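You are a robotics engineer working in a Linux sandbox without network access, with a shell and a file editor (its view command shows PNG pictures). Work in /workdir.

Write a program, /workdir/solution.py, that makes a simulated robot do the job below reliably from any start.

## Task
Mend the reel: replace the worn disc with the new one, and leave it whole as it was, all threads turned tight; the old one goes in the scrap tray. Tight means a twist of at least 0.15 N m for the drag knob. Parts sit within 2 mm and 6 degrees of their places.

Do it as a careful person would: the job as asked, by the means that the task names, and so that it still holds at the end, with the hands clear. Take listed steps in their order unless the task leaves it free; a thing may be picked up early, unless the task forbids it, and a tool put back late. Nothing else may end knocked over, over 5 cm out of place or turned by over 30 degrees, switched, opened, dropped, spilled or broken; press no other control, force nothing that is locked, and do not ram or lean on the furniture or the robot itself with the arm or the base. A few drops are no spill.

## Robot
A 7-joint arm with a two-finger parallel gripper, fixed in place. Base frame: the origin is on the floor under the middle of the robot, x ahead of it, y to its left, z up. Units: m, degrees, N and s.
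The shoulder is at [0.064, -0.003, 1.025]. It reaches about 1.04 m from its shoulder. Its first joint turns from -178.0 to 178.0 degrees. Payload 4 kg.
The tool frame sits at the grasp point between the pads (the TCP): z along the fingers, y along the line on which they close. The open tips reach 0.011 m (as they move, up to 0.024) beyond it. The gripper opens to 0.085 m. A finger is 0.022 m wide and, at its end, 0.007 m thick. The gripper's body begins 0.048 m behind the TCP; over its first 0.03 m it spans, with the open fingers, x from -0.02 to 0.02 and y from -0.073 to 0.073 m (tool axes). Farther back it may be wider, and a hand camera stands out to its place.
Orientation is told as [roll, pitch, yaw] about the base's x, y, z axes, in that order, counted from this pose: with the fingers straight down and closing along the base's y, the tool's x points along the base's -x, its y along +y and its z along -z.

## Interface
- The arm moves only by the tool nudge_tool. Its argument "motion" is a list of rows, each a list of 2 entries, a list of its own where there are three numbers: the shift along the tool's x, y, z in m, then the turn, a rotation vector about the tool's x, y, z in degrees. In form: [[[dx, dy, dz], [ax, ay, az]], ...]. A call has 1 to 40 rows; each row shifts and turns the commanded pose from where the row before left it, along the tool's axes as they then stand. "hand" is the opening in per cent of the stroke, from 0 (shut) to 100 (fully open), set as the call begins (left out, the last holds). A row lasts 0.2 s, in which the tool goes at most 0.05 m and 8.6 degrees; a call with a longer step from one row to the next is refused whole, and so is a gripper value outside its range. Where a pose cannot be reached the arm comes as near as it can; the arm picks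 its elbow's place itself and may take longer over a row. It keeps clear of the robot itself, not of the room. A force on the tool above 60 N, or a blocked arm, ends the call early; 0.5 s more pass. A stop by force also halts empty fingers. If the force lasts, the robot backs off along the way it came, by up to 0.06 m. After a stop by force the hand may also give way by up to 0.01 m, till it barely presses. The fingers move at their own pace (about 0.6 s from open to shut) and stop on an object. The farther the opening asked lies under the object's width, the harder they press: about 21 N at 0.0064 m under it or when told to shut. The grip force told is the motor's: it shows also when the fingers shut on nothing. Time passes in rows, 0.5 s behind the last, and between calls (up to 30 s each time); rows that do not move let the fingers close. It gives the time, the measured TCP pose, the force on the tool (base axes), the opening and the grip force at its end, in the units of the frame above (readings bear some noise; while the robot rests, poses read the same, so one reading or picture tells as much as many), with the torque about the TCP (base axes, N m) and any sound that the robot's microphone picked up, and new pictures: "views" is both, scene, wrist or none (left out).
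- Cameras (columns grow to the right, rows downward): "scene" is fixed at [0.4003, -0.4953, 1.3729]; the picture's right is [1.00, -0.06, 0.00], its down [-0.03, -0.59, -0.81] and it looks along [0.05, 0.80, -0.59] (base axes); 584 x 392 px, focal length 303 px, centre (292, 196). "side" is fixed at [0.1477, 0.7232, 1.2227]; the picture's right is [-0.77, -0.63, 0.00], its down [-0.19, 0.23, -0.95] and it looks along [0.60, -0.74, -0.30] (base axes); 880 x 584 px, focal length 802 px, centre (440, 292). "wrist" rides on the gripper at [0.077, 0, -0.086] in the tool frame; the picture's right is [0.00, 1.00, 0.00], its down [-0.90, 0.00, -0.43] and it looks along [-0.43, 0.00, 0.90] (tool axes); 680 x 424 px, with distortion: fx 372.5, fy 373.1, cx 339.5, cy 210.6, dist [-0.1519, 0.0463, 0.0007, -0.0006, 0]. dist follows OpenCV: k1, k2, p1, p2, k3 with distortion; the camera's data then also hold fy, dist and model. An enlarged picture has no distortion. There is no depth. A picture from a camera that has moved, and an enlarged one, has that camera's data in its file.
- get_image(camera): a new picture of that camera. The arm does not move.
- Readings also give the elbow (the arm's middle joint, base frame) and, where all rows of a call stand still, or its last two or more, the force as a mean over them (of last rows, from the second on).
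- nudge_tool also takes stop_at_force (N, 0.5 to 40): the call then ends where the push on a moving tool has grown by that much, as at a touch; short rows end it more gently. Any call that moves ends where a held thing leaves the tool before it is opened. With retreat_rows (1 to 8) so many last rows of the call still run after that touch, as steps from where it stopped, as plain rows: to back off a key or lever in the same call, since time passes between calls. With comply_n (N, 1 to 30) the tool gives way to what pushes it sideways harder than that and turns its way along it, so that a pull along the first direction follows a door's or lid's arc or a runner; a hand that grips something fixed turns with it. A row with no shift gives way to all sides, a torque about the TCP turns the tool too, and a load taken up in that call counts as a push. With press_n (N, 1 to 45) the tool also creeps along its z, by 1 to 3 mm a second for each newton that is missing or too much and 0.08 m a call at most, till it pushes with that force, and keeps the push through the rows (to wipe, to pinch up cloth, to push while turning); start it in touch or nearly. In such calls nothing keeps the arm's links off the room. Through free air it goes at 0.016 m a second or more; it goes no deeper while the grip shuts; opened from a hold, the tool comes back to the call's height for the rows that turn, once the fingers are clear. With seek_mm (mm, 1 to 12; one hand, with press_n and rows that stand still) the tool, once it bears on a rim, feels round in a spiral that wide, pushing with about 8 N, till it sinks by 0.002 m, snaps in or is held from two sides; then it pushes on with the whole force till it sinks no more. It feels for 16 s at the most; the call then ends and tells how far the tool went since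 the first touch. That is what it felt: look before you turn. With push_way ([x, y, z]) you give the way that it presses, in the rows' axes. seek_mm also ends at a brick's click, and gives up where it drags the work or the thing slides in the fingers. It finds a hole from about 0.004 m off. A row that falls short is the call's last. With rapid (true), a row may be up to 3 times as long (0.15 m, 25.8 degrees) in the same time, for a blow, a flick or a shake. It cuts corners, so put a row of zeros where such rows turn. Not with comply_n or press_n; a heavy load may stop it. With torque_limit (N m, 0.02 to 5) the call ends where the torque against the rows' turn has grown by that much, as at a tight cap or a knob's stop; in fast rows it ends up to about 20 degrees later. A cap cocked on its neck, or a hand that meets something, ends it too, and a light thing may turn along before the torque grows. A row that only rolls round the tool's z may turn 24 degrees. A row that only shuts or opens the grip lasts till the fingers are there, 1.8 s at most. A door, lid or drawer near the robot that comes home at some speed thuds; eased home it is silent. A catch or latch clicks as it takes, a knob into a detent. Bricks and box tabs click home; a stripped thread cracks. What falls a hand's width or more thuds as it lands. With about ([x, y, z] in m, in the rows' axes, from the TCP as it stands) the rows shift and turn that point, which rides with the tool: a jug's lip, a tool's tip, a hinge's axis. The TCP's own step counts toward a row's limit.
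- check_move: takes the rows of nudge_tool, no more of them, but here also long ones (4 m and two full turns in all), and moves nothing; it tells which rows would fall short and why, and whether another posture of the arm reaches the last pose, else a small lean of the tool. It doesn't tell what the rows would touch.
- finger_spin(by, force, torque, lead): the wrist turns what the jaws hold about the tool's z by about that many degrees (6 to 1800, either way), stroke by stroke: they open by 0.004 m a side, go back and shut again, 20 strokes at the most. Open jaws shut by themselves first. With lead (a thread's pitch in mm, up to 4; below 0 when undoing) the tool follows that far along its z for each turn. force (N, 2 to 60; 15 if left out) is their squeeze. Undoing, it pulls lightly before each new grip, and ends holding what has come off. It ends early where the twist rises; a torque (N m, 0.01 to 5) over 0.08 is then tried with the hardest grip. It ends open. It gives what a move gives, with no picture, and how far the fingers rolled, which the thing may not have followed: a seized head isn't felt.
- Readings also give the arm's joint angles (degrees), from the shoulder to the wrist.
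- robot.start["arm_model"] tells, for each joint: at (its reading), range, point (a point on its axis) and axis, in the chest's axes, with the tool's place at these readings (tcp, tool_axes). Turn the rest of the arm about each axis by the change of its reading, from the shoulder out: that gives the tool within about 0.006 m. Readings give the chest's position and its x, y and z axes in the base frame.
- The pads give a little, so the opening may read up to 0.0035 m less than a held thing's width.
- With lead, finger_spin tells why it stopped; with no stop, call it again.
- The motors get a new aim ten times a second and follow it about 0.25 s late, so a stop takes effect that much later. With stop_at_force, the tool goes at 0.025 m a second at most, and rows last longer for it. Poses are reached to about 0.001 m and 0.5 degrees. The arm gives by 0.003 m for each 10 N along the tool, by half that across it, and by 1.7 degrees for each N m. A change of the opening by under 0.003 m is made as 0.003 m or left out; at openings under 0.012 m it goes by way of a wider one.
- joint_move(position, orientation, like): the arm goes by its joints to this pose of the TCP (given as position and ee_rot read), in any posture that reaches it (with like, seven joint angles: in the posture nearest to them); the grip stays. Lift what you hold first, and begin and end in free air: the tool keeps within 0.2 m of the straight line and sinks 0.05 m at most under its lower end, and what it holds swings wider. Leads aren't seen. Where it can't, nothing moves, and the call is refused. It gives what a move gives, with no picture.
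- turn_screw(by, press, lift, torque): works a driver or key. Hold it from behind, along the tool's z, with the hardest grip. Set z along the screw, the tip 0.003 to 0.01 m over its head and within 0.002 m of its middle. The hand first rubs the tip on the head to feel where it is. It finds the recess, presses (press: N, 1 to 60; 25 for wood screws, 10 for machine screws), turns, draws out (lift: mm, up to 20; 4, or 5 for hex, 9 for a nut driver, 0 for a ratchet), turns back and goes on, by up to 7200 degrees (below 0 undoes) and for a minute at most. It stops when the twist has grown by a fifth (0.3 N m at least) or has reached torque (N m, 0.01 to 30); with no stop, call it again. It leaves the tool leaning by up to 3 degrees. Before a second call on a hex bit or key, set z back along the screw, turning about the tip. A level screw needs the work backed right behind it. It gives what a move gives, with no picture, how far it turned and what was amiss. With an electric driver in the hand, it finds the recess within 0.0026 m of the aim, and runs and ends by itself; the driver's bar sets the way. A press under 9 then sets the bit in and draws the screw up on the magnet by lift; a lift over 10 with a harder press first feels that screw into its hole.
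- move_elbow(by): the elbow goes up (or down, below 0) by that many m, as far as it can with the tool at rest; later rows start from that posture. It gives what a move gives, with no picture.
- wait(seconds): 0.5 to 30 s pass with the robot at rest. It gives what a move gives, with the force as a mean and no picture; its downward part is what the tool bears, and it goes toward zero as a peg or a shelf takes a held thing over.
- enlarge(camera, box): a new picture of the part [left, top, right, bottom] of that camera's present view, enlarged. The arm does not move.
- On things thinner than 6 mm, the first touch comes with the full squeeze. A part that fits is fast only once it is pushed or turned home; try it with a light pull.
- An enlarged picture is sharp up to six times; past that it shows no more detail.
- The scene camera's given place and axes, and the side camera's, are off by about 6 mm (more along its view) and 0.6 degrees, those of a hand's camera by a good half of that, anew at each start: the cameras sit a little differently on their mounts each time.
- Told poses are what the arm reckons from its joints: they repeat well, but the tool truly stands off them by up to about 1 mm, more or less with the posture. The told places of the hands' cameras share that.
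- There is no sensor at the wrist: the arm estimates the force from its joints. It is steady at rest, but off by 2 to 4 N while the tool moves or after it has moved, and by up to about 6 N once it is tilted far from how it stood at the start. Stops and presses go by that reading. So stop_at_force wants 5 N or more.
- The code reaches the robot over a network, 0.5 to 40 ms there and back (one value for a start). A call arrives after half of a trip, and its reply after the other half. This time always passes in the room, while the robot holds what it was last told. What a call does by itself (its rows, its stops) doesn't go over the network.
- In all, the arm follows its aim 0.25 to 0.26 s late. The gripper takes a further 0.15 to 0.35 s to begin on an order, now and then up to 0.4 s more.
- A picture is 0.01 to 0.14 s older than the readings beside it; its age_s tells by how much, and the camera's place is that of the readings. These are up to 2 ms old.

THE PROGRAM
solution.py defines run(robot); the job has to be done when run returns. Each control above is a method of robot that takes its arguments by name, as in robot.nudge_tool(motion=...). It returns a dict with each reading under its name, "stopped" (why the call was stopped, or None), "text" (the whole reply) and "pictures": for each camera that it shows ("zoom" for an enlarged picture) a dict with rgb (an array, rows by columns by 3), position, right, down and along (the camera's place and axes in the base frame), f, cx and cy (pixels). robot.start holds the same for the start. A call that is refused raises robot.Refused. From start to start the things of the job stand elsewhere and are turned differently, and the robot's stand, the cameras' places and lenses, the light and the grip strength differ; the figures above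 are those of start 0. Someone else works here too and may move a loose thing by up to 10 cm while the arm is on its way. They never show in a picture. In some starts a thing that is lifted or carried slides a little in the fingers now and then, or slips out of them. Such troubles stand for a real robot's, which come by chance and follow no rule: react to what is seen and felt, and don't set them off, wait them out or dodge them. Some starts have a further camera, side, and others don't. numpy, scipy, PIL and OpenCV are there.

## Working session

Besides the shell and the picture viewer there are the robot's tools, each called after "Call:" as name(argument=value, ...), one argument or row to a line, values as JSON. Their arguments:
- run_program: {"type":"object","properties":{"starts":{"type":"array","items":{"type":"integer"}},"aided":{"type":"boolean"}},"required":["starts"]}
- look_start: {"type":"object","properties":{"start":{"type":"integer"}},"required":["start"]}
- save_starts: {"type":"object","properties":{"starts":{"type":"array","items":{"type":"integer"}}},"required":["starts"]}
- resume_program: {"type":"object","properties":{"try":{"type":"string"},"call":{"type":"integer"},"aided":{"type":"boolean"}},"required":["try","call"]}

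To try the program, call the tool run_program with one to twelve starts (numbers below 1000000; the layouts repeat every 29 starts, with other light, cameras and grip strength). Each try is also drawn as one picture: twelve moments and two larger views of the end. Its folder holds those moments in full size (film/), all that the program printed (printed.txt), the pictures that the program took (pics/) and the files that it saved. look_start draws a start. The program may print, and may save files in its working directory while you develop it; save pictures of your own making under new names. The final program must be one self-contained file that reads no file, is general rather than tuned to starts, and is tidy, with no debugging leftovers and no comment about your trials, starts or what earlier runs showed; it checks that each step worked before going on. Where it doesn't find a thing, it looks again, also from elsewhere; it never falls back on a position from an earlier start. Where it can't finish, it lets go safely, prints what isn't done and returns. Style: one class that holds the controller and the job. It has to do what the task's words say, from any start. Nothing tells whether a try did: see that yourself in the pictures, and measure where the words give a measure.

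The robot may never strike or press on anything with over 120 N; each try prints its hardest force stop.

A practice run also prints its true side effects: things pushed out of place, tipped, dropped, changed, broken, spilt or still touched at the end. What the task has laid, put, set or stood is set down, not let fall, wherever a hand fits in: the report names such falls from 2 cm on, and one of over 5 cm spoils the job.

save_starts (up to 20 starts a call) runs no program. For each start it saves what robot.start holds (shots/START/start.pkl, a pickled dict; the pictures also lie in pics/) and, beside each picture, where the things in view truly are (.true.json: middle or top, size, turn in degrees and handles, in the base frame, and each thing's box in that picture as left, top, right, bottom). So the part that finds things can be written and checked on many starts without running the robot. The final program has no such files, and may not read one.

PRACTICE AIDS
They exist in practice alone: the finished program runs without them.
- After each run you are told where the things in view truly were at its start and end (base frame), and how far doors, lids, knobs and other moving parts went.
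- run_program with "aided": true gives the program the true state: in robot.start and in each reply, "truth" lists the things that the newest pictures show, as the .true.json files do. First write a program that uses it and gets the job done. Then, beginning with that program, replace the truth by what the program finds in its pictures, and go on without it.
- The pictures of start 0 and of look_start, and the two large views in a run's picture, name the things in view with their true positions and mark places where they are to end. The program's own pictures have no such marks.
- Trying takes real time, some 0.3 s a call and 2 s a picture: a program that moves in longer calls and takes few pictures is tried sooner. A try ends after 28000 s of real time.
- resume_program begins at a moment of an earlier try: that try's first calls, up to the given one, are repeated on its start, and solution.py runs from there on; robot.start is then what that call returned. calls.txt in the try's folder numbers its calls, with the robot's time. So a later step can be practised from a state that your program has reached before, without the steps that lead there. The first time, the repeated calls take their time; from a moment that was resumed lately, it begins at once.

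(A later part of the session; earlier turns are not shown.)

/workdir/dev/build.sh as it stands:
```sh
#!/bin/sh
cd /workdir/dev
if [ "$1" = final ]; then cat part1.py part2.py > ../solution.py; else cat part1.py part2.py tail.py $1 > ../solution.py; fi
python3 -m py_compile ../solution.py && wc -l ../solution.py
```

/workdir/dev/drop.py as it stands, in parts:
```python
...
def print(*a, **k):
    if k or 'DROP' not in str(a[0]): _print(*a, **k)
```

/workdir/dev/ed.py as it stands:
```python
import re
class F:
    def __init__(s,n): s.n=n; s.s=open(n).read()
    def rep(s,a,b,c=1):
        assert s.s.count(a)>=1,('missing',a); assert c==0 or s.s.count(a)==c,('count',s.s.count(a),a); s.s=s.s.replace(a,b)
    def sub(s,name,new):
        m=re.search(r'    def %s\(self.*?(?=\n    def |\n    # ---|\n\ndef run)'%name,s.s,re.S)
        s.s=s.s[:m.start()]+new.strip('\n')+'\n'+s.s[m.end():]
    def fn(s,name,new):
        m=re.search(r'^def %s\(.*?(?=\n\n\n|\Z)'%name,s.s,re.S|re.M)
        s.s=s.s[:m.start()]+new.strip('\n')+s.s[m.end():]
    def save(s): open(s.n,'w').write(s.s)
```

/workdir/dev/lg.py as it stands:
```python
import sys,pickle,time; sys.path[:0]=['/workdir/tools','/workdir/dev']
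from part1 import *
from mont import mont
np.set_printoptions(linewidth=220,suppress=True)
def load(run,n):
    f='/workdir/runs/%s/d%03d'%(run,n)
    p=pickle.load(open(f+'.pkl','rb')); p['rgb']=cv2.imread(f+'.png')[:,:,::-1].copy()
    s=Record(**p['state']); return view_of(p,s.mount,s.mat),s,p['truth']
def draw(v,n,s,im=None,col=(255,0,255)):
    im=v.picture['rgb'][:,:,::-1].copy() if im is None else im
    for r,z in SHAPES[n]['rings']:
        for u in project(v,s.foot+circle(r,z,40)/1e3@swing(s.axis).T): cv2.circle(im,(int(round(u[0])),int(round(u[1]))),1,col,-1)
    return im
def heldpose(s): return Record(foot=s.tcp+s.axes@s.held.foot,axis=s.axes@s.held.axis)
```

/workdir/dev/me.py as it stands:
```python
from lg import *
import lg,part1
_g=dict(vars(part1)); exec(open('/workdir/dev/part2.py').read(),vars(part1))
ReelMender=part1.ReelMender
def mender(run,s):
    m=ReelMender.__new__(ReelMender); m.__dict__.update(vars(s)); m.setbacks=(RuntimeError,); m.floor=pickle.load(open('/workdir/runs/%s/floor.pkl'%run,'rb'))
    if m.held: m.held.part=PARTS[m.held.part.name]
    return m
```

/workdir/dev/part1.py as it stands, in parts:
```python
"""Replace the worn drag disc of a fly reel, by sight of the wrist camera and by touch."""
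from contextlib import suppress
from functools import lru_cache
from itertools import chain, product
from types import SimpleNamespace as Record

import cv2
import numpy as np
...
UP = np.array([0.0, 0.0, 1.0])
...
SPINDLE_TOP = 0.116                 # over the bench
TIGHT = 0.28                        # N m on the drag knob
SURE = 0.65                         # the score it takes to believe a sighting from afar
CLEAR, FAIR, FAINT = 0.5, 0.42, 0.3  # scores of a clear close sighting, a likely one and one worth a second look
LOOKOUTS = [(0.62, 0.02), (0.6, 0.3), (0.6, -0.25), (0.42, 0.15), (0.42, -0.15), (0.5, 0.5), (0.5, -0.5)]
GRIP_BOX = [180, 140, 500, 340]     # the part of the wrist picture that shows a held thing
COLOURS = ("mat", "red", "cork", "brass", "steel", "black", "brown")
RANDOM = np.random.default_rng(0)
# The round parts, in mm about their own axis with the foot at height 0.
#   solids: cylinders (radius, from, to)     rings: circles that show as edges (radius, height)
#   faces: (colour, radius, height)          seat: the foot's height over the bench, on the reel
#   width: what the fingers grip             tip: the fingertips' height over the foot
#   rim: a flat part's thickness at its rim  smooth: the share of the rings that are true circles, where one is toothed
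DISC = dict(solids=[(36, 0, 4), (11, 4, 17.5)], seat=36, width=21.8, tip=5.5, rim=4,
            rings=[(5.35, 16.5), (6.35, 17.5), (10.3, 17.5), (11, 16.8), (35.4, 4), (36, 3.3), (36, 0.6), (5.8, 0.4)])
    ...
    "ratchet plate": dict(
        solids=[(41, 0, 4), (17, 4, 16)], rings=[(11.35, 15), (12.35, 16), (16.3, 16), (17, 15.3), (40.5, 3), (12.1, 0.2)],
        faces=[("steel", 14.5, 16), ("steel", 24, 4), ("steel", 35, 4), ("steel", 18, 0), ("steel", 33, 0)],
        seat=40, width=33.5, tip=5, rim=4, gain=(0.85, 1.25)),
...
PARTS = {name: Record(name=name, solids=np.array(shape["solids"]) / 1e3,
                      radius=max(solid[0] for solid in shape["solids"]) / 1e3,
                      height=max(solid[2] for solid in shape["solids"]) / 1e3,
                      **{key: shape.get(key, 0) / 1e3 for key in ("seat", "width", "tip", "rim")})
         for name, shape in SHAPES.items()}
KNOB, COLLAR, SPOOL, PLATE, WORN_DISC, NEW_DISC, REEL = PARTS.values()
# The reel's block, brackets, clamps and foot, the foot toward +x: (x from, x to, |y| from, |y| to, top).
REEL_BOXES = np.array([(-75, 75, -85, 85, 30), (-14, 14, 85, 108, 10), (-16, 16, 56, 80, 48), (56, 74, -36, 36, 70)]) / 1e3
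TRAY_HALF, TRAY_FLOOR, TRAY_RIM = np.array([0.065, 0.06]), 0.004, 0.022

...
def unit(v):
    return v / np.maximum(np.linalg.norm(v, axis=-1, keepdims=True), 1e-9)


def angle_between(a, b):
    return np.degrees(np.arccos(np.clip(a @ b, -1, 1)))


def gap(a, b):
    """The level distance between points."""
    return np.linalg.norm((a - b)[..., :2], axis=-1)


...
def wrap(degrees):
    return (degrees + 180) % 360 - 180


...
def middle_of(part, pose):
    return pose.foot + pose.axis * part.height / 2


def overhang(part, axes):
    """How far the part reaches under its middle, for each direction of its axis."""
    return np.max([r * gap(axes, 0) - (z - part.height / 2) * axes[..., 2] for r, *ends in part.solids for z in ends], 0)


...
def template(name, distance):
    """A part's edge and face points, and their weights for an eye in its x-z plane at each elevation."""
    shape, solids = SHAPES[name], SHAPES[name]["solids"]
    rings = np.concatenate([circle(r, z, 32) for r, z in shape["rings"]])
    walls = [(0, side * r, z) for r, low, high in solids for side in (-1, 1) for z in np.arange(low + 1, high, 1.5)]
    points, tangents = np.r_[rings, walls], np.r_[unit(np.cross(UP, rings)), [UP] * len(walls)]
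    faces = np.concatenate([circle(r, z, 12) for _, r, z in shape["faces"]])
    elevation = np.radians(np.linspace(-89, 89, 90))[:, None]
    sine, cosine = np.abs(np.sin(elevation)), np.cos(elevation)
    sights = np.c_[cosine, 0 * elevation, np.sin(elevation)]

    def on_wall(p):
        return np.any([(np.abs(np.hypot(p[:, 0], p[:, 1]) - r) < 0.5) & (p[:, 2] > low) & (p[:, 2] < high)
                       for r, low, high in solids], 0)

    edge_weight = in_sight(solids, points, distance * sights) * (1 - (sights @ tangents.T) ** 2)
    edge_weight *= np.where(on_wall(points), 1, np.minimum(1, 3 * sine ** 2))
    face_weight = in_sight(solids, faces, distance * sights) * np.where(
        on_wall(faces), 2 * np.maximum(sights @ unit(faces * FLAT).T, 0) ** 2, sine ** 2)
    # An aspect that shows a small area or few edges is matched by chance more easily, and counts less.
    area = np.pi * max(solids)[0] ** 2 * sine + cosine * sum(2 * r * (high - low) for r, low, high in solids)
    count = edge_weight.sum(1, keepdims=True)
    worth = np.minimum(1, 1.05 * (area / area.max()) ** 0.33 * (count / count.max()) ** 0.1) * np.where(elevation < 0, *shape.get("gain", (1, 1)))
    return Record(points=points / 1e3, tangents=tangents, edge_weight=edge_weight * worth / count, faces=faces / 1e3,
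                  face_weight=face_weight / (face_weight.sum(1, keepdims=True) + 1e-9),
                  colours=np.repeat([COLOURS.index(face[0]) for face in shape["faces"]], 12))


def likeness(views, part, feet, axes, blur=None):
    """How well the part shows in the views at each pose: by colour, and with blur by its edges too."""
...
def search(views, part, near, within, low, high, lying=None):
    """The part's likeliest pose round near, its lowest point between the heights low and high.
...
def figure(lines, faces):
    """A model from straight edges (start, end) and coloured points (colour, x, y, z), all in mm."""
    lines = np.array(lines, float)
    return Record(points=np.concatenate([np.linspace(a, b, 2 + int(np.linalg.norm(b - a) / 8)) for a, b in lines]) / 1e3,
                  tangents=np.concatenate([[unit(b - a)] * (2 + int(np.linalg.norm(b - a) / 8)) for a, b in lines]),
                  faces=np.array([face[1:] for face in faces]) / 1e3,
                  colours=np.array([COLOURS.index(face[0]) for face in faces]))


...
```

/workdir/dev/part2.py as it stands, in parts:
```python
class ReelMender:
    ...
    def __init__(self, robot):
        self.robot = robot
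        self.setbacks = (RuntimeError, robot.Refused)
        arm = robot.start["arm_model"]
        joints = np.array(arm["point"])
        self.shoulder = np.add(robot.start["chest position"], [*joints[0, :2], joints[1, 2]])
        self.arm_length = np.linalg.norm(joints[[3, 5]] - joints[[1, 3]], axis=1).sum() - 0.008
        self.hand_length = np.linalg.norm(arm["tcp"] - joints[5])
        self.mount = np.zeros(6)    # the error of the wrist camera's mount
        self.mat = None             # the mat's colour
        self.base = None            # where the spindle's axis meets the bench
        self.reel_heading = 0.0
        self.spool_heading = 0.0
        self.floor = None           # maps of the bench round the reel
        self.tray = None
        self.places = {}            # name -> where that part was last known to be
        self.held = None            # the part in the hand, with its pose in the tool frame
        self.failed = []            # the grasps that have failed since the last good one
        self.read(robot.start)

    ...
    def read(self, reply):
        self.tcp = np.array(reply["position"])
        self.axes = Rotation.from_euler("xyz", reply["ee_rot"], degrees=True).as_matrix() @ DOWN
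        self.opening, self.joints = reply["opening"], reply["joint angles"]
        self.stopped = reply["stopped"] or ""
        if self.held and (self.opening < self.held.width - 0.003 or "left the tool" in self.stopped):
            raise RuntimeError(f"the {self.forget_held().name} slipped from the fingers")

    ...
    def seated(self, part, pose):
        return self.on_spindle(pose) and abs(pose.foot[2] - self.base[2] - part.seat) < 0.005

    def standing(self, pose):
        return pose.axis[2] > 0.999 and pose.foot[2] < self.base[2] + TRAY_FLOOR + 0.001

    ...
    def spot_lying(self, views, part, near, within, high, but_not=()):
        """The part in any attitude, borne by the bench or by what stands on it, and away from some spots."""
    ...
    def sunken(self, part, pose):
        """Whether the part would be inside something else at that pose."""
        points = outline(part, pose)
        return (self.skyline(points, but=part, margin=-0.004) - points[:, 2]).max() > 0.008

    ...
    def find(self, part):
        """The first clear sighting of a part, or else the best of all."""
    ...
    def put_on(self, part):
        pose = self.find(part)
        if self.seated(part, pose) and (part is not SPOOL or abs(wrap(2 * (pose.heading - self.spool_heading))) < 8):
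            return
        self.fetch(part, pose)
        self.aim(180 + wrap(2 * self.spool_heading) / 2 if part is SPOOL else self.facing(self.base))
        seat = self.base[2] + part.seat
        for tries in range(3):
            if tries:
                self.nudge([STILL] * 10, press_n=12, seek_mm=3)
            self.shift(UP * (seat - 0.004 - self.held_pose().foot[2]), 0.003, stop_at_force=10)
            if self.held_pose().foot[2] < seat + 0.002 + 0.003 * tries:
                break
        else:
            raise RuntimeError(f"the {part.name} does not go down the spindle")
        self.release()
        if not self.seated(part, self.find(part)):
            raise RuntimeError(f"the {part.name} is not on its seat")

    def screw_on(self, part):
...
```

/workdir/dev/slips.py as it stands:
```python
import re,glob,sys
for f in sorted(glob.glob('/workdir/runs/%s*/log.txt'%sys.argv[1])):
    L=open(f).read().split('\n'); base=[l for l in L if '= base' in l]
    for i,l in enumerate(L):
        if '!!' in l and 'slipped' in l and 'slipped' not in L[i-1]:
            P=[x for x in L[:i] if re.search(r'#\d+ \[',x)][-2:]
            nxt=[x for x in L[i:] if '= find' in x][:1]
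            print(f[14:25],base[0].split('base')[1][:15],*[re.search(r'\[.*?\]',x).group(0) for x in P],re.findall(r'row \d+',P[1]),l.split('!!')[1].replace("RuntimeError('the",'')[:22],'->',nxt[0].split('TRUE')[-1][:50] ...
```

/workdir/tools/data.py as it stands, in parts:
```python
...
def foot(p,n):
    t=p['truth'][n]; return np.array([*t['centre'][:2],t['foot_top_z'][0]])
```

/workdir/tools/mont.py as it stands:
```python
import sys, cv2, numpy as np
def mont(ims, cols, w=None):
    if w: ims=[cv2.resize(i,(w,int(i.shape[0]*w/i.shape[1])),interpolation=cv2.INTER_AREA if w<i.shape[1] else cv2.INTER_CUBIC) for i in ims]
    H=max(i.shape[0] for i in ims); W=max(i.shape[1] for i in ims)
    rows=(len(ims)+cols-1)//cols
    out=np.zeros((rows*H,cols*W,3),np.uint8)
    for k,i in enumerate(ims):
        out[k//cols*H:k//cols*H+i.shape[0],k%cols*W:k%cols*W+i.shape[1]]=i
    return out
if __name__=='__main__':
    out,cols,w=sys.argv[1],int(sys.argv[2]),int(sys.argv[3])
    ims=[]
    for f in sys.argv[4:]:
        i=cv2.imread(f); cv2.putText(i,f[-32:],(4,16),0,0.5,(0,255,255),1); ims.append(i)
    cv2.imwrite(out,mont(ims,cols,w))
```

View /workdir/runs/018_start61/film.png

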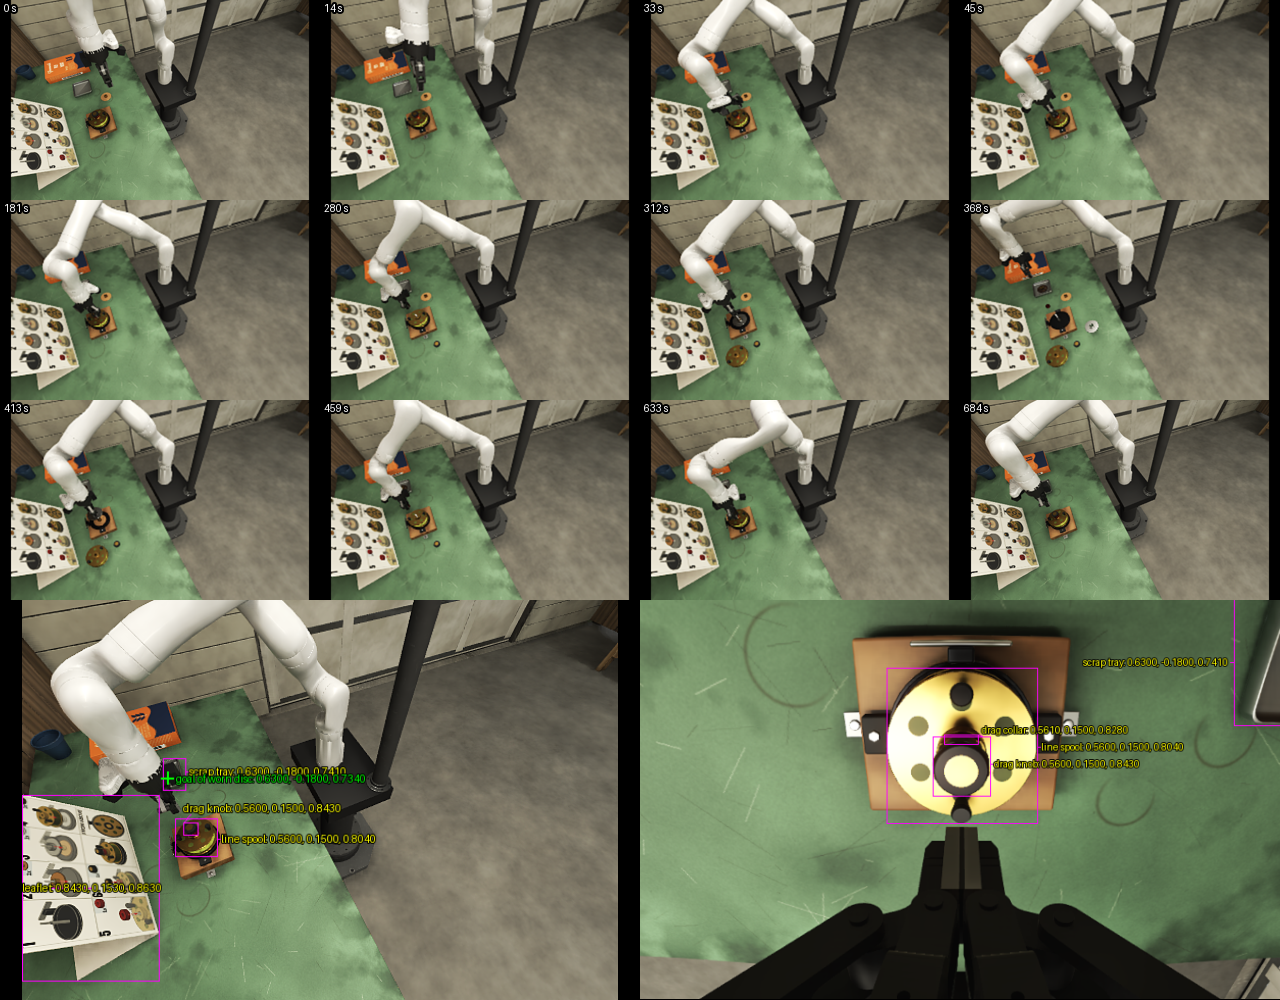

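```bash
cd /workdir/runs; awk '/pick line spool/{p=1} /take_off ratchet|put_on drag collar/{p=0} p' 018_start62/log.txt | grep -v 'spot_\|pic d\|refine' | cut -c1-190; for r in 018_start*; do grep '= find.* h-\?[0-9]' $r/log.txt | sed 's/.* h\(-\?[0-9]*\) .*yaw\(.*\)/\1:\2/' | tr '\n' ' '; echo; done
```

```text
 297.7   pick line spool foot[710.2, 99.8, 778.0] tilt0.0 s0.61 h-180
 297.7     = plan_grasp grasp [710.2, 99.8, 836.5] yl[-180.0, 0.0, 0.0] w34 o48 c0 
 299.8       #52 [710.1, 99.3, 890.1] [0, 0, -180] o48.1 F [-1.0, -0.1, 0.4] j3 10 j7 -4 
 302.6       #53 [710.2, 100.2, 835.7] [0, 0, 180] o48.1 F [-0.8, -0.2, 2.5] j3 10 j7 -4 
 303.9       #54 [710.2, 99.9, 835.8] [0, 0, 180] o34.0 F [-1.0, -0.3, 1.9] j3 9 j7 -4 
 307.0       #55 [710.1, 99.9, 912.0] [0, 0, 180] o34.0 F [-1.5, 0.0, -3.0] j3 10 j7 -5 
 307.0   park
 307.0     = parking_spot [650.2, 289.8, 730.0] 
 309.9       #56 [649.6, 289.7, 801.0] [0, 0, -154] o34.0 F [-1.1, -1.5, -1.6] j3 5 j7 2 
 309.9     set_down
 312.5         #57 [650.9, 290.2, 787.9] [0, 0, -154] o34.0 F [-1.2, -1.2, 1.5] j3 5 j7 3 STOP
 313.6         #58 [649.9, 290.3, 787.8] [0, 0, -154] o48.4 F [-0.2, -0.5, 1.5] j3 5 j7 3 
 315.1         #59 [649.8, 289.7, 837.7] [0, 0, -154] o48.4 F [-0.6, -0.7, -0.9] j3 5 j7 2 
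 315.1   find line spool
 317.1       #60 [650.4, 290.4, 904.6] [0, 0, -180] o85.1 F [-0.1, -1.0, -0.3] j3 10 j7 -22 
 317.1   = find foot[650.6, 290.1, 730.0] tilt0.0 s0.73 h-153 TRUE [0.65, 0.29, 0.756] z[0.73, 0.783] tilt0 yaw-64.0
 431.9     pick line spool foot[650.7, 290.0, 730.0] tilt0.0 s0.76 h-153
 431.9       = plan_grasp grasp [650.7, 290.0, 788.5] yl[-153.0, 0.0, 0.0] w34 o48 c0 
 435.3         #124 [650.8, 289.8, 842.8] [0, 0, -153] o47.2 F [-1.5, -0.1, 1.0] j3 3 j7 2 
 438.2         #126 [651.4, 291.5, 789.1] [0, 0, -153] o47.2 F [-0.5, -0.1, 0.9] j3 3 j7 2 
 439.3         #127 [651.5, 291.4, 788.9] [0, 0, -153] o34.0 F [-0.2, 0.1, 1.1] j3 3 j7 2 
 440.4         #128 [651.6, 291.0, 801.8] [0, 0, -153] o34.0 F [-1.1, -1.3, -2.4] j3 3 j7 2 
 440.4   aim 180.0000
 443.0       #129 [711.5, 101.5, 914.7] [0, 0, -180] o33.7 F [-1.1, 0.7, -1.3] j3 7 j7 -5 
 443.0     held foot[710.7, 101.6, 855.8] tilt0.5 s-1.00 -> foot[710.2, 102.1, 853.9] tilt0.5 s-1.00 TRUE [0.709, 0.102, 0.881] z[0.854, 0.908] tilt0 yaw-98.0
 444.4       #131 [711.3, 98.0, 909.6] [0, 0, 180] o33.7 F [-1.3, -0.2, 0.1] j3 8 j7 -6 
 450.0     #132 [711.8, 99.2, 838.2] [0, 0, 180] o33.7 F [-0.7, 1.8, 5.6] j3 9 j7 -5 
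 451.9     #133 [711.8, 99.1, 838.2] [0, 0, 180] o48.1 F [-0.5, 0.0, 1.7] j3 9 j7 -5 
 453.4     #134 [711.0, 98.4, 884.7] [0, 0, 180] o48.1 F [-0.2, -1.3, 0.1] j3 9 j7 -5 
 453.4   find line spool
 454.4       #135 [710.6, 99.3, 905.8] [0, 0, -180] o84.8 F [0.2, -1.0, -0.6] j3 9 j7 -5 
 454.4   = find foot[710.2, 99.8, 778.0] tilt0.0 s0.57 h-9 TRUE [0.71, 0.1, 0.804] z[0.778, 0.831] tilt0 yaw-99.0
-180:-90.0 -161:-72.0 -161:-72.0 -180:-91.0 
-180:-90.0 -155:-66.0 -155:-66.0 -1:-91.0 
-180:-90.0 -141:-51.0 -141:-51.0 -1:-90.0 
-1:-90.0 -148:-58.0 -147:-58.0 176:-94.0 
-180:-90.0 -174:-85.0 -175:-85.0 -180:-90.0 
-180:-90.0 -140:-50.0 41:-50.0 179:-92.0 
-180:-90.0 -140:-51.0 -141:-51.0 0:-90.0 
-180:-90.0 -173:-83.0 -173:-83.0 -1:-90.0 
-180:-90.0 40:-51.0 40:-51.0 -1:-91.0 
0:-90.0 -3:-93.0 -3:-93.0 -180:-90.0 
0:-90.0 -147:-59.0 -148:-59.0 -180:-90.0 
-180:-90.0 -153:-64.0 -153:-64.0 -9:-99.0 
```

```bash
cd /workdir/dev; cat > t29.py <<'E'
from me import *
for run,name,ns in (('016_start7','ratchet plate',(80,81,82,83)),('016_start4','worn disc',(123,124))):
    part=PARTS[name]
    for n in ns:
        v,s,t=load(run,n); m=mender(run,s)
        C={'ratchet plate':np.array([0.68,0.074,0.779]),'worn disc':np.array([0.692,0.085,0.801])}[name]
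        a=m.spot_lying([v],part,m.base,0.13,m.base[2]+SPINDLE_TOP)
        b=m.spot_lying([v],part,C,0.01,C[2]+0.01)
        c=search([v],part,C,0.01,0.75,0.79,lambda a,b: np.ones(len(a),bool))
        f=lambda p:'%s t%.0f s%.2f'%(np.round(middle_of(part,p)*1e3),angle_between(p.axis,UP),p.score)
        print(run,n,f(a),'|',f(b),'|',f(c),'col %.2f'%likeness([v],part,c.foot[None],c.axis[None])[0],'sunk',m.sunken(part,c),flush=True)
E
python3 t29.py; python3 slips.py '01[0-248]' 2>&1 | cut -c1-220 | tail -30
```

```text
016_start7 80 [746. 121. 820.] t58 s0.39 | [680.  74. 738.] t0 s0.00 | [676.  72. 765.] t31 s0.42 col 1.00 sunk True
016_start7 81 [720.  74. 763.] t38 s0.38 | [680.  74. 738.] t0 s0.00 | [668.  72. 754.] t30 s0.49 col 0.97 sunk True
016_start7 82 [720.  55. 751.] t48 s0.34 | [680.  74. 738.] t0 s0.00 | [670.  78. 748.] t23 s0.55 col 1.00 sunk True
016_start7 83 [730.  75. 786.] t54 s0.38 | [680.  74. 738.] t0 s0.00 | [683.  77. 780.] t151 s0.37 col 1.00 sunk True
016_start4 123 [722.  68. 836.] t106 s0.27 | [695.  78. 805.] t101 s0.31 | [692.  81. 771.] t129 s0.33 col 0.75 sunk True
016_start4 124 [693.  37. 817.] t68 s0.28 | [693.  76. 770.] t138 s0.34 | [700.  86. 818.] t109 s0.35 col 0.79 sunk True
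010_start14  [609.9, 199.5, [610.2, 199.3, 879.2] [560.0, 369.7, 769.6] ['row 10']  park  drag collar sli ->  [0.567, 0.348, 0.736] z[0.73, 0.742] tilt0 yaw-10
010_start14  [609.9, 199.5, [566.3, 347.2, 766.3] [580.8, 296.5, 837.4] ['row 4']  aim  drag collar slip ->  [0.569, 0.338, 0.736] z[0.73, 0.742] tilt0 yaw-10
011_start19  [659.9, 150.3, [506.8, -69.3, 772.0] [553.0, -3.0, 775.1] ['row 6']  aim  new disc slipped ->  [0.533, -0.031, 0.739] z[0.73, 0.747] tilt0 yaw-1
011_start21  [709.9, 200.1, [697.0, 25.4, 771.2] [703.8, 127.0, 844.9] ['row 7']  aim  new disc slipped ->  [0.702, 0.086, 0.754] z[0.73, 0.778] tilt29 yaw0.
014_start47  [611.6, 101.1, [612.3, 101.2, 896.9] [472.3, 10.8, 773.4] ['row 9']  park  worn disc slipp ->  [0.498, 0.029, 0.739] z[0.73, 0.747] tilt0 yaw-95
014_start49  [610.2, 100.2, [609.7, 100.4, 882.5] [663.5, -145.0, 835.5] ['row 15']  scrap  worn disc slip ->  [0.656, -0.115, 0.739] z[0.73, 0.747] tilt0 yaw-1
018_start54  [610.2, 100.1, [471.3, 121.1, 771.6] [549.4, 109.3, 857.9] ['row 6']  aim  ratchet plate sl ->  [0.495, 0.112, 0.738] z[0.73, 0.746] tilt0 yaw-88
```

```bash
cd /workdir/dev; python3 - <<'E'
from ed import *
f=F('part2.py')
f.rep('''        if self.seated(part, pose) and (part is not SPOOL or abs(wrap(2 * (pose.heading - self.spool_heading))) < 8):
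            return
''','''        if self.as_it_was(part, pose):
            return
''')
f.rep('''        if not self.seated(part, self.find(part)):
            raise RuntimeError(f"the {part.name} is not on its seat")
''','''        if not self.as_it_was(part, self.find(part)):
            raise RuntimeError(f"the {part.name} does not sit as it should")
''')
f.rep('''    def standing(self, pose):''','''    def as_it_was(self, part, pose):
        turned = wrap(2 * (pose.heading - self.spool_heading)) / 2 if part is SPOOL else 0
        return self.seated(part, pose) and abs(turned) < 4.5

    def standing(self, pose):''')
f.rep("self.setbacks = (RuntimeError, robot.Refused)","self.setbacks = (RuntimeError, np.linalg.LinAlgError, robot.Refused)")
f.save()
f=F('part1.py')
f.rep('''#   solids: cylinders (radius, from, to)     rings: circles that show as edges (radius, height)
#   faces: (colour, radius, height)          seat: the foot's height over the bench, on the reel
#   width: what the fingers grip             tip: the fingertips' height over the foot
#   rim: a flat part's thickness at its rim  smooth: the share of the rings that are true circles, where one is toothed
''','''#   solids  cylinders (radius, from, to)
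#   rings   circles that show as edges (radius, height)
#   faces   circles that show a colour (colour, radius, height)
#   seat    the foot's height over the bench when the part is on the reel
#   width   what the fingers grip
#   tip     the fingertips' height over the foot in that grip
#   rim     a flat part's thickness at its rim
#   gain    what a match counts from beneath and from above: a plain face matches too easily, teeth too poorly
''')
f.rep('''        solids=[(41, 0, 4), (17, 4, 16)], rings=[''','''        solids=[(41, 0, 4), (17, 4, 16)],
        rings=[''')
f.rep('''REEL_BOXES = np.array([(-75, 75, -85, 85, 30), (-14, 14, 85, 108, 10), (-16, 16, 56, 80, 48), (56, 74, -36, 36, 70)]) / 1e3''',
'''REEL_BOXES = np.array([(-75, 75, -85, 85, 30), (-14, 14, 85, 108, 10),
                       (-16, 16, 56, 80, 48), (56, 74, -36, 36, 70)]) / 1e3''')
f.rep('''    return np.max([r * gap(axes, 0) - (z - part.height / 2) * axes[..., 2] for r, *ends in part.solids for z in ends], 0)''',
'''    return np.max([r * gap(axes, 0) - (z - part.height / 2) * axes[..., 2]
                   for r, *ends in part.solids for z in ends], 0)''')
f.rep('''    worth = np.minimum(1, 1.05 * (area / area.max()) ** 0.33 * (count / count.max()) ** 0.1) * np.where(elevation < 0, *shape.get("gain", (1, 1)))
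''','''    worth = np.minimum(1, 1.05 * (area / area.max()) ** 0.33 * (count / count.max()) ** 0.1)
    worth *= np.where(elevation < 0, *shape.get("gain", (1, 1)))
''')
f.rep('''    lines = np.array(lines, float)
    return Record(points=np.concatenate([np.linspace(a, b, 2 + int(np.linalg.norm(b - a) / 8)) for a, b in lines]) / 1e3,
                  tangents=np.concatenate([[unit(b - a)] * (2 + int(np.linalg.norm(b - a) / 8)) for a, b in lines]),
''','''    lines = [np.linspace(a, b, 2 + int(np.linalg.norm(b - a) / 8)) for a, b in np.array(lines, float)]
    return Record(points=np.concatenate(lines) / 1e3,
                  tangents=np.concatenate([[unit(line[-1] - line[0])] * len(line) for line in lines]),
''')
f.rep('''SURE = 0.65                         # the score it takes to believe a sighting from afar
CLEAR, FAIR, FAINT = 0.5, 0.42, 0.3  # scores of a clear close sighting, a likely one and one worth a second look
''','''SURE = 0.65                         # the score it takes to believe a sighting from afar
CLEAR = 0.5                         # ... to believe a close one at once
FAIR = 0.42                         # ... to believe a close one when nothing better is found
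FAINT = 0.3                         # ... to be worth a closer look
''')
f.rep('''"""Replace the worn drag disc of a fly reel, by sight of the wrist camera and by touch."""''',
'''"""Replace the worn drag disc of a fly reel, by sight of the wrist camera and by touch.

The knob, collar, spool and ratchet plate come off the spindle and are stood on the bench, the worn disc goes in the
scrap tray, and the reel is built up again on the new disc. Each part is looked for anew before it is taken and after
it is put down. A pose is the middle of a part's foot and the direction of its axis; a score tells how well the
part's model matches the pictures, from 0 to about 1.
"""''')
f.save()
E
./build.sh final; cd ..; awk 'length>120{print FILENAME": "FNR": "length}' solution.py; python3 -m pyflakes solution.py 2>&1 | head; python3 - <<'E'
import ast,re
s=open('/workdir/solution.py').read(); t=ast.parse(s)
names=[n.name for n in ast.walk(t) if isinstance(n,ast.FunctionDef)]+[x.id for n in t.body if isinstance(n,ast.Assign) for tg in n.targets for x in ast.walk(tg) if isinstance(x,ast.Name)]+[a.asname or a.name for n in t.body if isinstance(n,(ast.Import,ast.ImportFrom)) for a in n.names]
print([n for n in names if len(re.findall(r'\b%s\b'%n,s))<2])
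print(re.findall(r'truth|open\(|pickle|start\d',s))
E
```

```text
1198 ../solution.py
python3.13: No module named pyflakes
['__init__']
[]
```

Call:
run_program(
  starts=[100,101,102,103,104,105,106,107,108,109,110,111],
  aided=false,
)

```text
start 100: the program ran to its end; ended at 687 s after 180 calls; force stops 0; side effects: none; picture: runs/019_start100/film.png
truly, at the start (base frame, m): new disc middle [0.584, -0.087, 0.739], turned -75.0 degrees; ratchet plate middle [0.66, 0.2, 0.778], turned -90.0 degrees; line spool middle [0.66, 0.2, 0.804], turned -90.0 degrees; drag collar middle [0.66, 0.2, 0.828], turned -90.0 degrees; drag knob middle [0.66, 0.2, 0.843], turned -90.0 degrees; scrap tray top [0.73, -0.13, 0.734], turned -90.0 degrees
truly, at the end (base frame, m): new disc middle [0.66, 0.2, 0.775], turned -51.0 degrees; ratchet plate middle [0.661, 0.2, 0.778], turned -89.0 degrees; line spool middle [0.66, 0.2, 0.804], turned -90.0 degrees; drag collar middle [0.66, 0.199, 0.828], turned -89.0 degrees; drag knob middle [0.66, 0.2, 0.843], turned 9.0 degrees; worn disc middle [0.732, -0.131, 0.743], turned -120.0 degrees; scrap tray top [0.73, -0.13, 0.734], turned -90.0 degrees; leaflet middle [0.987, 0.23, 0.863], turned -74.0 degrees; scrap tray middle [0.73, -0.13, 0.741], turned -90.0 degrees
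The reel is mended.

start 101: the program ran to its end; ended at 669 s after 180 calls; force stops 0; side effects: none; picture: runs/019_start101/film.png
truly, at the start (base frame, m): new disc middle [0.692, 0.077, 0.739], turned 46.0 degrees; ratchet plate middle [0.61, 0.2, 0.778], turned -90.0 degrees; line spool middle [0.61, 0.2, 0.804], turned -90.0 degrees; drag collar middle [0.61, 0.2, 0.828], turned -90.0 degrees; drag knob middle [0.61, 0.2, 0.843], turned -90.0 degrees; scrap tray top [0.51, -0.049, 0.734], turned -114.0 degrees; scrap tray middle [0.51, -0.049, 0.741], turned -114.0 degrees
truly, at the end (base frame, m): new disc middle [0.61, 0.2, 0.775], turned 16.0 degrees; ratchet plate middle [0.611, 0.2, 0.778], turned -89.0 degrees; line spool middle [0.61, 0.2, 0.804], turned -91.0 degrees; drag collar middle [0.61, 0.2, 0.828], turned -89.0 degrees; drag knob middle [0.61, 0.2, 0.843], turned -172.0 degrees; worn disc middle [0.512, -0.051, 0.743], turned -116.0 degrees; scrap tray top [0.51, -0.049, 0.734], turned -114.0 degrees; leaflet middle [0.889, 0.21, 0.863], turned -90.0 degrees; scrap tray middle [0.51, -0.049, 0.741], turned -114.0 degrees
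The reel is mended.

start 102: the program ran to its end; ended at 1211 s after 348 calls; force stops 0; side effects: none; picture: runs/019_start102/film.png
truly, at the start (base frame, m): new disc middle [0.668, -0.026, 0.739], turned 89.0 degrees; ratchet plate middle [0.56, 0.15, 0.778], turned -90.0 degrees; line spool middle [0.56, 0.15, 0.804], turned -90.0 degrees; drag collar middle [0.56, 0.15, 0.828], turned -90.0 degrees; drag knob middle [0.56, 0.15, 0.843], turned -90.0 degrees; worn disc middle [0.56, 0.15, 0.775], turned -90.0 degrees; scrap tray top [0.63, -0.18, 0.734], turned -90.0 degrees
truly, at the end (base frame, m): new disc middle [0.56, 0.15, 0.775], turned 137.0 degrees; ratchet plate middle [0.56, 0.15, 0.778], turned -91.0 degrees; line spool middle [0.56, 0.15, 0.804], turned -89.0 degrees; drag collar middle [0.56, 0.151, 0.828], turned -91.0 degrees; drag knob middle [0.56, 0.15, 0.843], turned -174.0 degrees; worn disc middle [0.632, -0.18, 0.743], turned -127.0 degrees; scrap tray top [0.63, -0.18, 0.734], turned -90.0 degrees; leaflet middle [0.908, 0.175, 0.863], turned -83.0 degrees; scrap tray middle [0.63, -0.18, 0.741], turned -90.0 degrees
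Setback in the step 'take off the line spool': the line spool slipped from the fingers.
Setback in the step 'take off the line spool': the line spool is nowhere to be seen.
Setback in the step 'put on the ratchet plate': the fingers missed the ratchet plate.
The reel is mended.

start 103: the program ran to its end; ended at 691 s after 180 calls; force stops 0; side effects: none; picture: runs/019_start103/film.png
truly, at the start (base frame, m): new disc middle [0.647, 0.065, 0.739], turned 65.0 degrees; ratchet plate middle [0.61, 0.25, 0.778], turned -90.0 degrees; line spool middle [0.61, 0.25, 0.804], turned -90.0 degrees; drag collar middle [0.61, 0.25, 0.828], turned -90.0 degrees; drag knob middle [0.61, 0.25, 0.843], turned -90.0 degrees; worn disc middle [0.61, 0.25, 0.775], turned -90.0 degrees; scrap tray top [0.68, -0.08, 0.734], turned -90.0 degrees; scrap tray middle [0.68, -0.08, 0.741], turned -90.0 degrees
truly, at the end (base frame, m): new disc middle [0.61, 0.25, 0.775], turned 84.0 degrees; ratchet plate middle [0.61, 0.251, 0.778], turned -84.0 degrees; line spool middle [0.61, 0.249, 0.804], turned -91.0 degrees; drag collar middle [0.61, 0.25, 0.828], turned -89.0 degrees; drag knob middle [0.61, 0.25, 0.843], turned 6.0 degrees; worn disc middle [0.68, -0.081, 0.743], turned -116.0 degrees; scrap tray top [0.68, -0.08, 0.734], turned -90.0 degrees; leaflet middle [0.858, 0.328, 0.863], turned -92.0 degrees; scrap tray middle [0.68, -0.08, 0.741], turned -90.0 degrees
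The reel is mended.

start 104: the program ran to its end; ended at 675 s after 182 calls; force stops 0; side effects: none; picture: runs/019_start104/film.png
truly, at the start (base frame, m): new disc middle [0.625, 0.035, 0.739], turned 14.0 degrees; ratchet plate middle [0.56, 0.2, 0.778], turned -90.0 degrees; line spool middle [0.56, 0.2, 0.804], turned -90.0 degrees; drag collar middle [0.56, 0.2, 0.828], turned -90.0 degrees; drag knob middle [0.56, 0.2, 0.843], turned -90.0 degrees; scrap tray top [0.63, -0.13, 0.734], turned -90.0 degrees; scrap tray middle [0.63, -0.13, 0.741], turned -90.0 degrees
truly, at the end (base frame, m): new disc middle [0.56, 0.2, 0.775], turned 31.0 degrees; ratchet plate middle [0.561, 0.2, 0.778], turned -86.0 degrees; line spool middle [0.56, 0.2, 0.804], turned -90.0 degrees; drag collar middle [0.561, 0.2, 0.828], turned -86.0 degrees; drag knob middle [0.56, 0.2, 0.843], turned -174.0 degrees; worn disc middle [0.632, -0.131, 0.743], turned -121.0 degrees; scrap tray top [0.63, -0.13, 0.734], turned -90.0 degrees; leaflet middle [0.916, 0.206, 0.863], turned -79.0 degrees; scrap tray middle [0.63, -0.13, 0.741], turned -90.0 degrees
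The reel is mended.

start 105: the program ran to its end; ended at 696 s after 188 calls; force stops 0; side effects: none; picture: runs/019_start105/film.png
truly, at the start (base frame, m): new disc middle [0.546, -0.088, 0.739], turned 168.0 degrees; ratchet plate middle [0.61, 0.1, 0.778], turned -90.0 degrees; line spool middle [0.61, 0.1, 0.804], turned -90.0 degrees; drag collar middle [0.61, 0.1, 0.828], turned -90.0 degrees; drag knob middle [0.61, 0.1, 0.843], turned -90.0 degrees; scrap tray top [0.68, -0.23, 0.734], turned -90.0 degrees
truly, at the end (base frame, m): new disc middle [0.61, 0.1, 0.775], turned -171.0 degrees; ratchet plate middle [0.61, 0.101, 0.778], turned -117.0 degrees; line spool middle [0.61, 0.1, 0.804], turned -90.0 degrees; drag collar middle [0.61, 0.1, 0.828], turned -91.0 degrees; drag knob middle [0.61, 0.1, 0.843], turned 1.0 degrees; worn disc middle [0.681, -0.231, 0.743], turned -121.0 degrees; scrap tray top [0.68, -0.23, 0.734], turned -90.0 degrees; leaflet middle [0.906, 0.11, 0.863], turned -70.0 degrees; scrap tray middle [0.68, -0.23, 0.741], turned -90.0 degrees
Setback in the step 'put on the ratchet plate': the fingers missed the ratchet plate.
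The reel is mended.

start 106: the program ran to its end; ended at 688 s after 182 calls; force stops 0; side effects: none; picture: runs/019_start106/film.png
truly, at the start (base frame, m): new disc middle [0.507, -0.07, 0.739], turned -154.0 degrees; ratchet plate middle [0.66, 0.15, 0.778], turned -90.0 degrees; line spool middle [0.66, 0.15, 0.804], turned -90.0 degrees; drag collar middle [0.66, 0.15, 0.828], turned -90.0 degrees; drag knob middle [0.66, 0.15, 0.843], turned -90.0 degrees; scrap tray top [0.73, -0.18, 0.734], turned -90.0 degrees
truly, at the end (base frame, m): new disc middle [0.66, 0.15, 0.775], turned -131.0 degrees; ratchet plate middle [0.66, 0.15, 0.778], turned -92.0 degrees; line spool middle [0.66, 0.15, 0.804], turned -89.0 degrees; drag collar middle [0.66, 0.15, 0.828], turned -93.0 degrees; drag knob middle [0.66, 0.15, 0.843], turned 4.0 degrees; worn disc middle [0.74, -0.181, 0.743], turned -120.0 degrees; scrap tray top [0.73, -0.18, 0.734], turned -90.0 degrees; leaflet middle [0.98, 0.168, 0.863], turned -80.0 degrees; scrap tray middle [0.73, -0.18, 0.741], turned -90.0 degrees
The reel is mended.

start 107: the program ran to its end; ended at 690 s after 180 calls; force stops 0; side effects: none; picture: runs/019_start107/film.png
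truly, at the start (base frame, m): new disc middle [0.525, -0.125, 0.739], turned 157.0 degrees; ratchet plate middle [0.61, 0.1, 0.778], turned -90.0 degrees; line spool middle [0.61, 0.1, 0.804], turned -90.0 degrees; drag collar middle [0.61, 0.1, 0.828], turned -90.0 degrees; drag knob middle [0.61, 0.1, 0.843], turned -90.0 degrees; scrap tray top [0.68, -0.23, 0.734], turned -90.0 degrees
truly, at the end (base frame, m): new disc middle [0.61, 0.1, 0.775], turned -176.0 degrees; ratchet plate middle [0.611, 0.1, 0.778], turned -91.0 degrees; line spool middle [0.61, 0.1, 0.804], turned -90.0 degrees; drag collar middle [0.61, 0.1, 0.828], turned -92.0 degrees; drag knob middle [0.61, 0.1, 0.843], turned -1.0 degrees; worn disc middle [0.681, -0.232, 0.743], turned -121.0 degrees; scrap tray top [0.68, -0.23, 0.734], turned -90.0 degrees; leaflet middle [0.904, -0.03, 0.863], turned -99.0 degrees; scrap tray middle [0.68, -0.23, 0.741], turned -90.0 degrees
The reel is mended.

start 108: the program ran to its end; ended at 697 s after 190 calls; force stops 0; side effects: none; picture: runs/019_start108/film.png
truly, at the start (base frame, m): new disc middle [0.697, 0.025, 0.739], turned -7.0 degrees; ratchet plate middle [0.71, 0.2, 0.778], turned -90.0 degrees; line spool middle [0.71, 0.2, 0.804], turned -90.0 degrees; drag collar middle [0.71, 0.2, 0.828], turned -90.0 degrees; drag knob middle [0.71, 0.2, 0.843], turned -90.0 degrees; worn disc middle [0.71, 0.2, 0.775], turned -90.0 degrees; scrap tray top [0.78, -0.13, 0.734], turned -90.0 degrees
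truly, at the end (base frame, m): new disc middle [0.711, 0.2, 0.775], turned 8.0 degrees; ratchet plate middle [0.711, 0.2, 0.778], turned -93.0 degrees; line spool middle [0.71, 0.2, 0.804], turned -91.0 degrees; drag collar middle [0.711, 0.2, 0.828], turned -91.0 degrees; drag knob middle [0.71, 0.2, 0.843], turned -18.0 degrees; worn disc middle [0.781, -0.13, 0.743], turned -118.0 degrees; scrap tray top [0.78, -0.13, 0.734], turned -90.0 degrees; leaflet middle [1.049, 0.236, 0.863], turned -78.0 degrees; scrap tray middle [0.78, -0.13, 0.741], turned -90.0 degrees
The reel is mended.

start 109: the program ran to its end; ended at 709 s after 186 calls; force stops 0; side effects: none; picture: runs/019_start109/film.png
truly, at the start (base frame, m): new disc middle [0.593, -0.084, 0.739], turned 129.0 degrees; line spool middle [0.61, 0.1, 0.804], turned -90.0 degrees; drag collar middle [0.61, 0.1, 0.828], turned -90.0 degrees; drag knob middle [0.61, 0.1, 0.843], turned -90.0 degrees; scrap tray top [0.68, -0.23, 0.734], turned -90.0 degrees
truly, at the end (base frame, m): new disc middle [0.61, 0.1, 0.775], turned 152.0 degrees; line spool middle [0.61, 0.1, 0.804], turned -89.0 degrees; drag collar middle [0.611, 0.1, 0.828], turned -97.0 degrees; drag knob middle [0.61, 0.1, 0.843], turned 1.0 degrees; worn disc middle [0.682, -0.232, 0.743], turned -127.0 degrees; scrap tray top [0.68, -0.23, 0.734], turned -90.0 degrees; leaflet middle [0.941, 0.146, 0.863], turned -93.0 degrees; scrap tray middle [0.68, -0.23, 0.741], turned -90.0 degrees
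The reel is mended.

start 110: the program ran to its end; ended at 692 s after 186 calls; force stops 0; side effects: none; picture: runs/019_start110/film.png
truly, at the start (base frame, m): new disc middle [0.617, 0.097, 0.739], turned -19.0 degrees; line spool middle [0.61, 0.25, 0.804], turned -90.0 degrees; drag collar middle [0.61, 0.25, 0.828], turned -90.0 degrees; drag knob middle [0.61, 0.25, 0.843], turned -90.0 degrees; scrap tray top [0.68, -0.08, 0.734], turned -90.0 degrees
truly, at the end (base frame, m): new disc middle [0.611, 0.25, 0.775], turned -10.0 degrees; line spool middle [0.61, 0.25, 0.804], turned -91.0 degrees; drag collar middle [0.611, 0.25, 0.828], turned -88.0 degrees; drag knob middle [0.61, 0.25, 0.843], turned 9.0 degrees; worn disc middle [0.69, -0.082, 0.743], turned -121.0 degrees; scrap tray top [0.68, -0.08, 0.734], turned -90.0 degrees; leaflet middle [0.877, 0.357, 0.863], turned -89.0 degrees; scrap tray middle [0.68, -0.08, 0.741], turned -90.0 degrees
The reel is mended.

start 111: the program ran to its end; ended at 692 s after 196 calls; force stops 0; side effects: none; picture: runs/019_start111/film.png
truly, at the start (base frame, m): new disc middle [0.699, 0.052, 0.739], turned 0.0 degrees; ratchet plate middle [0.61, 0.2, 0.778], turned -90.0 degrees; line spool middle [0.61, 0.2, 0.804], turned -90.0 degrees; drag collar middle [0.61, 0.2, 0.828], turned -90.0 degrees; drag knob middle [0.61, 0.2, 0.843], turned -90.0 degrees; scrap tray top [0.68, -0.13, 0.734], turned -90.0 degrees; scrap tray middle [0.68, -0.13, 0.741], turned -90.0 degrees; fishing vest box middle [0.75, -0.395, 0.76], turned -88.0 degrees
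truly, at the end (base frame, m): new disc middle [0.61, 0.2, 0.775], turned 17.0 degrees; ratchet plate middle [0.609, 0.201, 0.778], turned -94.0 degrees; line spool middle [0.61, 0.2, 0.804], turned -91.0 degrees; drag collar middle [0.61, 0.2, 0.828], turned -89.0 degrees; drag knob middle [0.61, 0.2, 0.843], turned -171.0 degrees; worn disc middle [0.683, -0.131, 0.743], turned -121.0 degrees; scrap tray top [0.68, -0.13, 0.734], turned -90.0 degrees; leaflet middle [0.896, 0.303, 0.863], turned -96.0 degrees; scrap tray middle [0.68, -0.13, 0.741], turned -90.0 degrees
Setback in the step 'take off the line spool': the line spool slipped from the fingers.
Setback in the step 'put on the ratchet plate': the fingers missed the ratchet plate.
The reel is mended.
```

```bash
cd /workdir/runs/019_start102; ls; ls pics | grep -c png; ls pics | grep png | sed -n 14,60p | tr '\n' ' '; python3 /workdir/tools/mont.py /workdir/view/a.png 4 400 $(ls pics/*wrist.png | sed -n 17,36p)
```

```text
calls.txt
film
film.png
pics
printed.txt
solution.py
121
048_wrist.png 050_wrist.png 061_wrist.png 063_wrist.png 073_wrist.png 075_wrist.png 077_wrist.png 080_wrist.png 082_wrist.png 085_wrist.png 087_wrist.png 089_wrist.png 092_wrist.png 094_wrist.png 096_wrist.png 098_wrist.png 101_wrist.png 103_wrist.png 105_wrist.png 107_wrist.png 110_wrist.png 112_wrist.png 114_wrist.png 116_wrist.png 119_wrist.png 121_wrist.png 123_wrist.png 125_wrist.png 127_wrist.png 131_wrist.png 133_wrist.png 135_wrist.png 137_wrist.png 140_wrist.png 142_wrist.png 144_wrist.png 146_wrist.png 149_wrist.png 153_wrist.png 155_wrist.png 157_wrist.png 160_wrist.png 164_wrist.png 166_wrist.png 168_wrist.png 170_wrist.png 173_wrist.png 
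```

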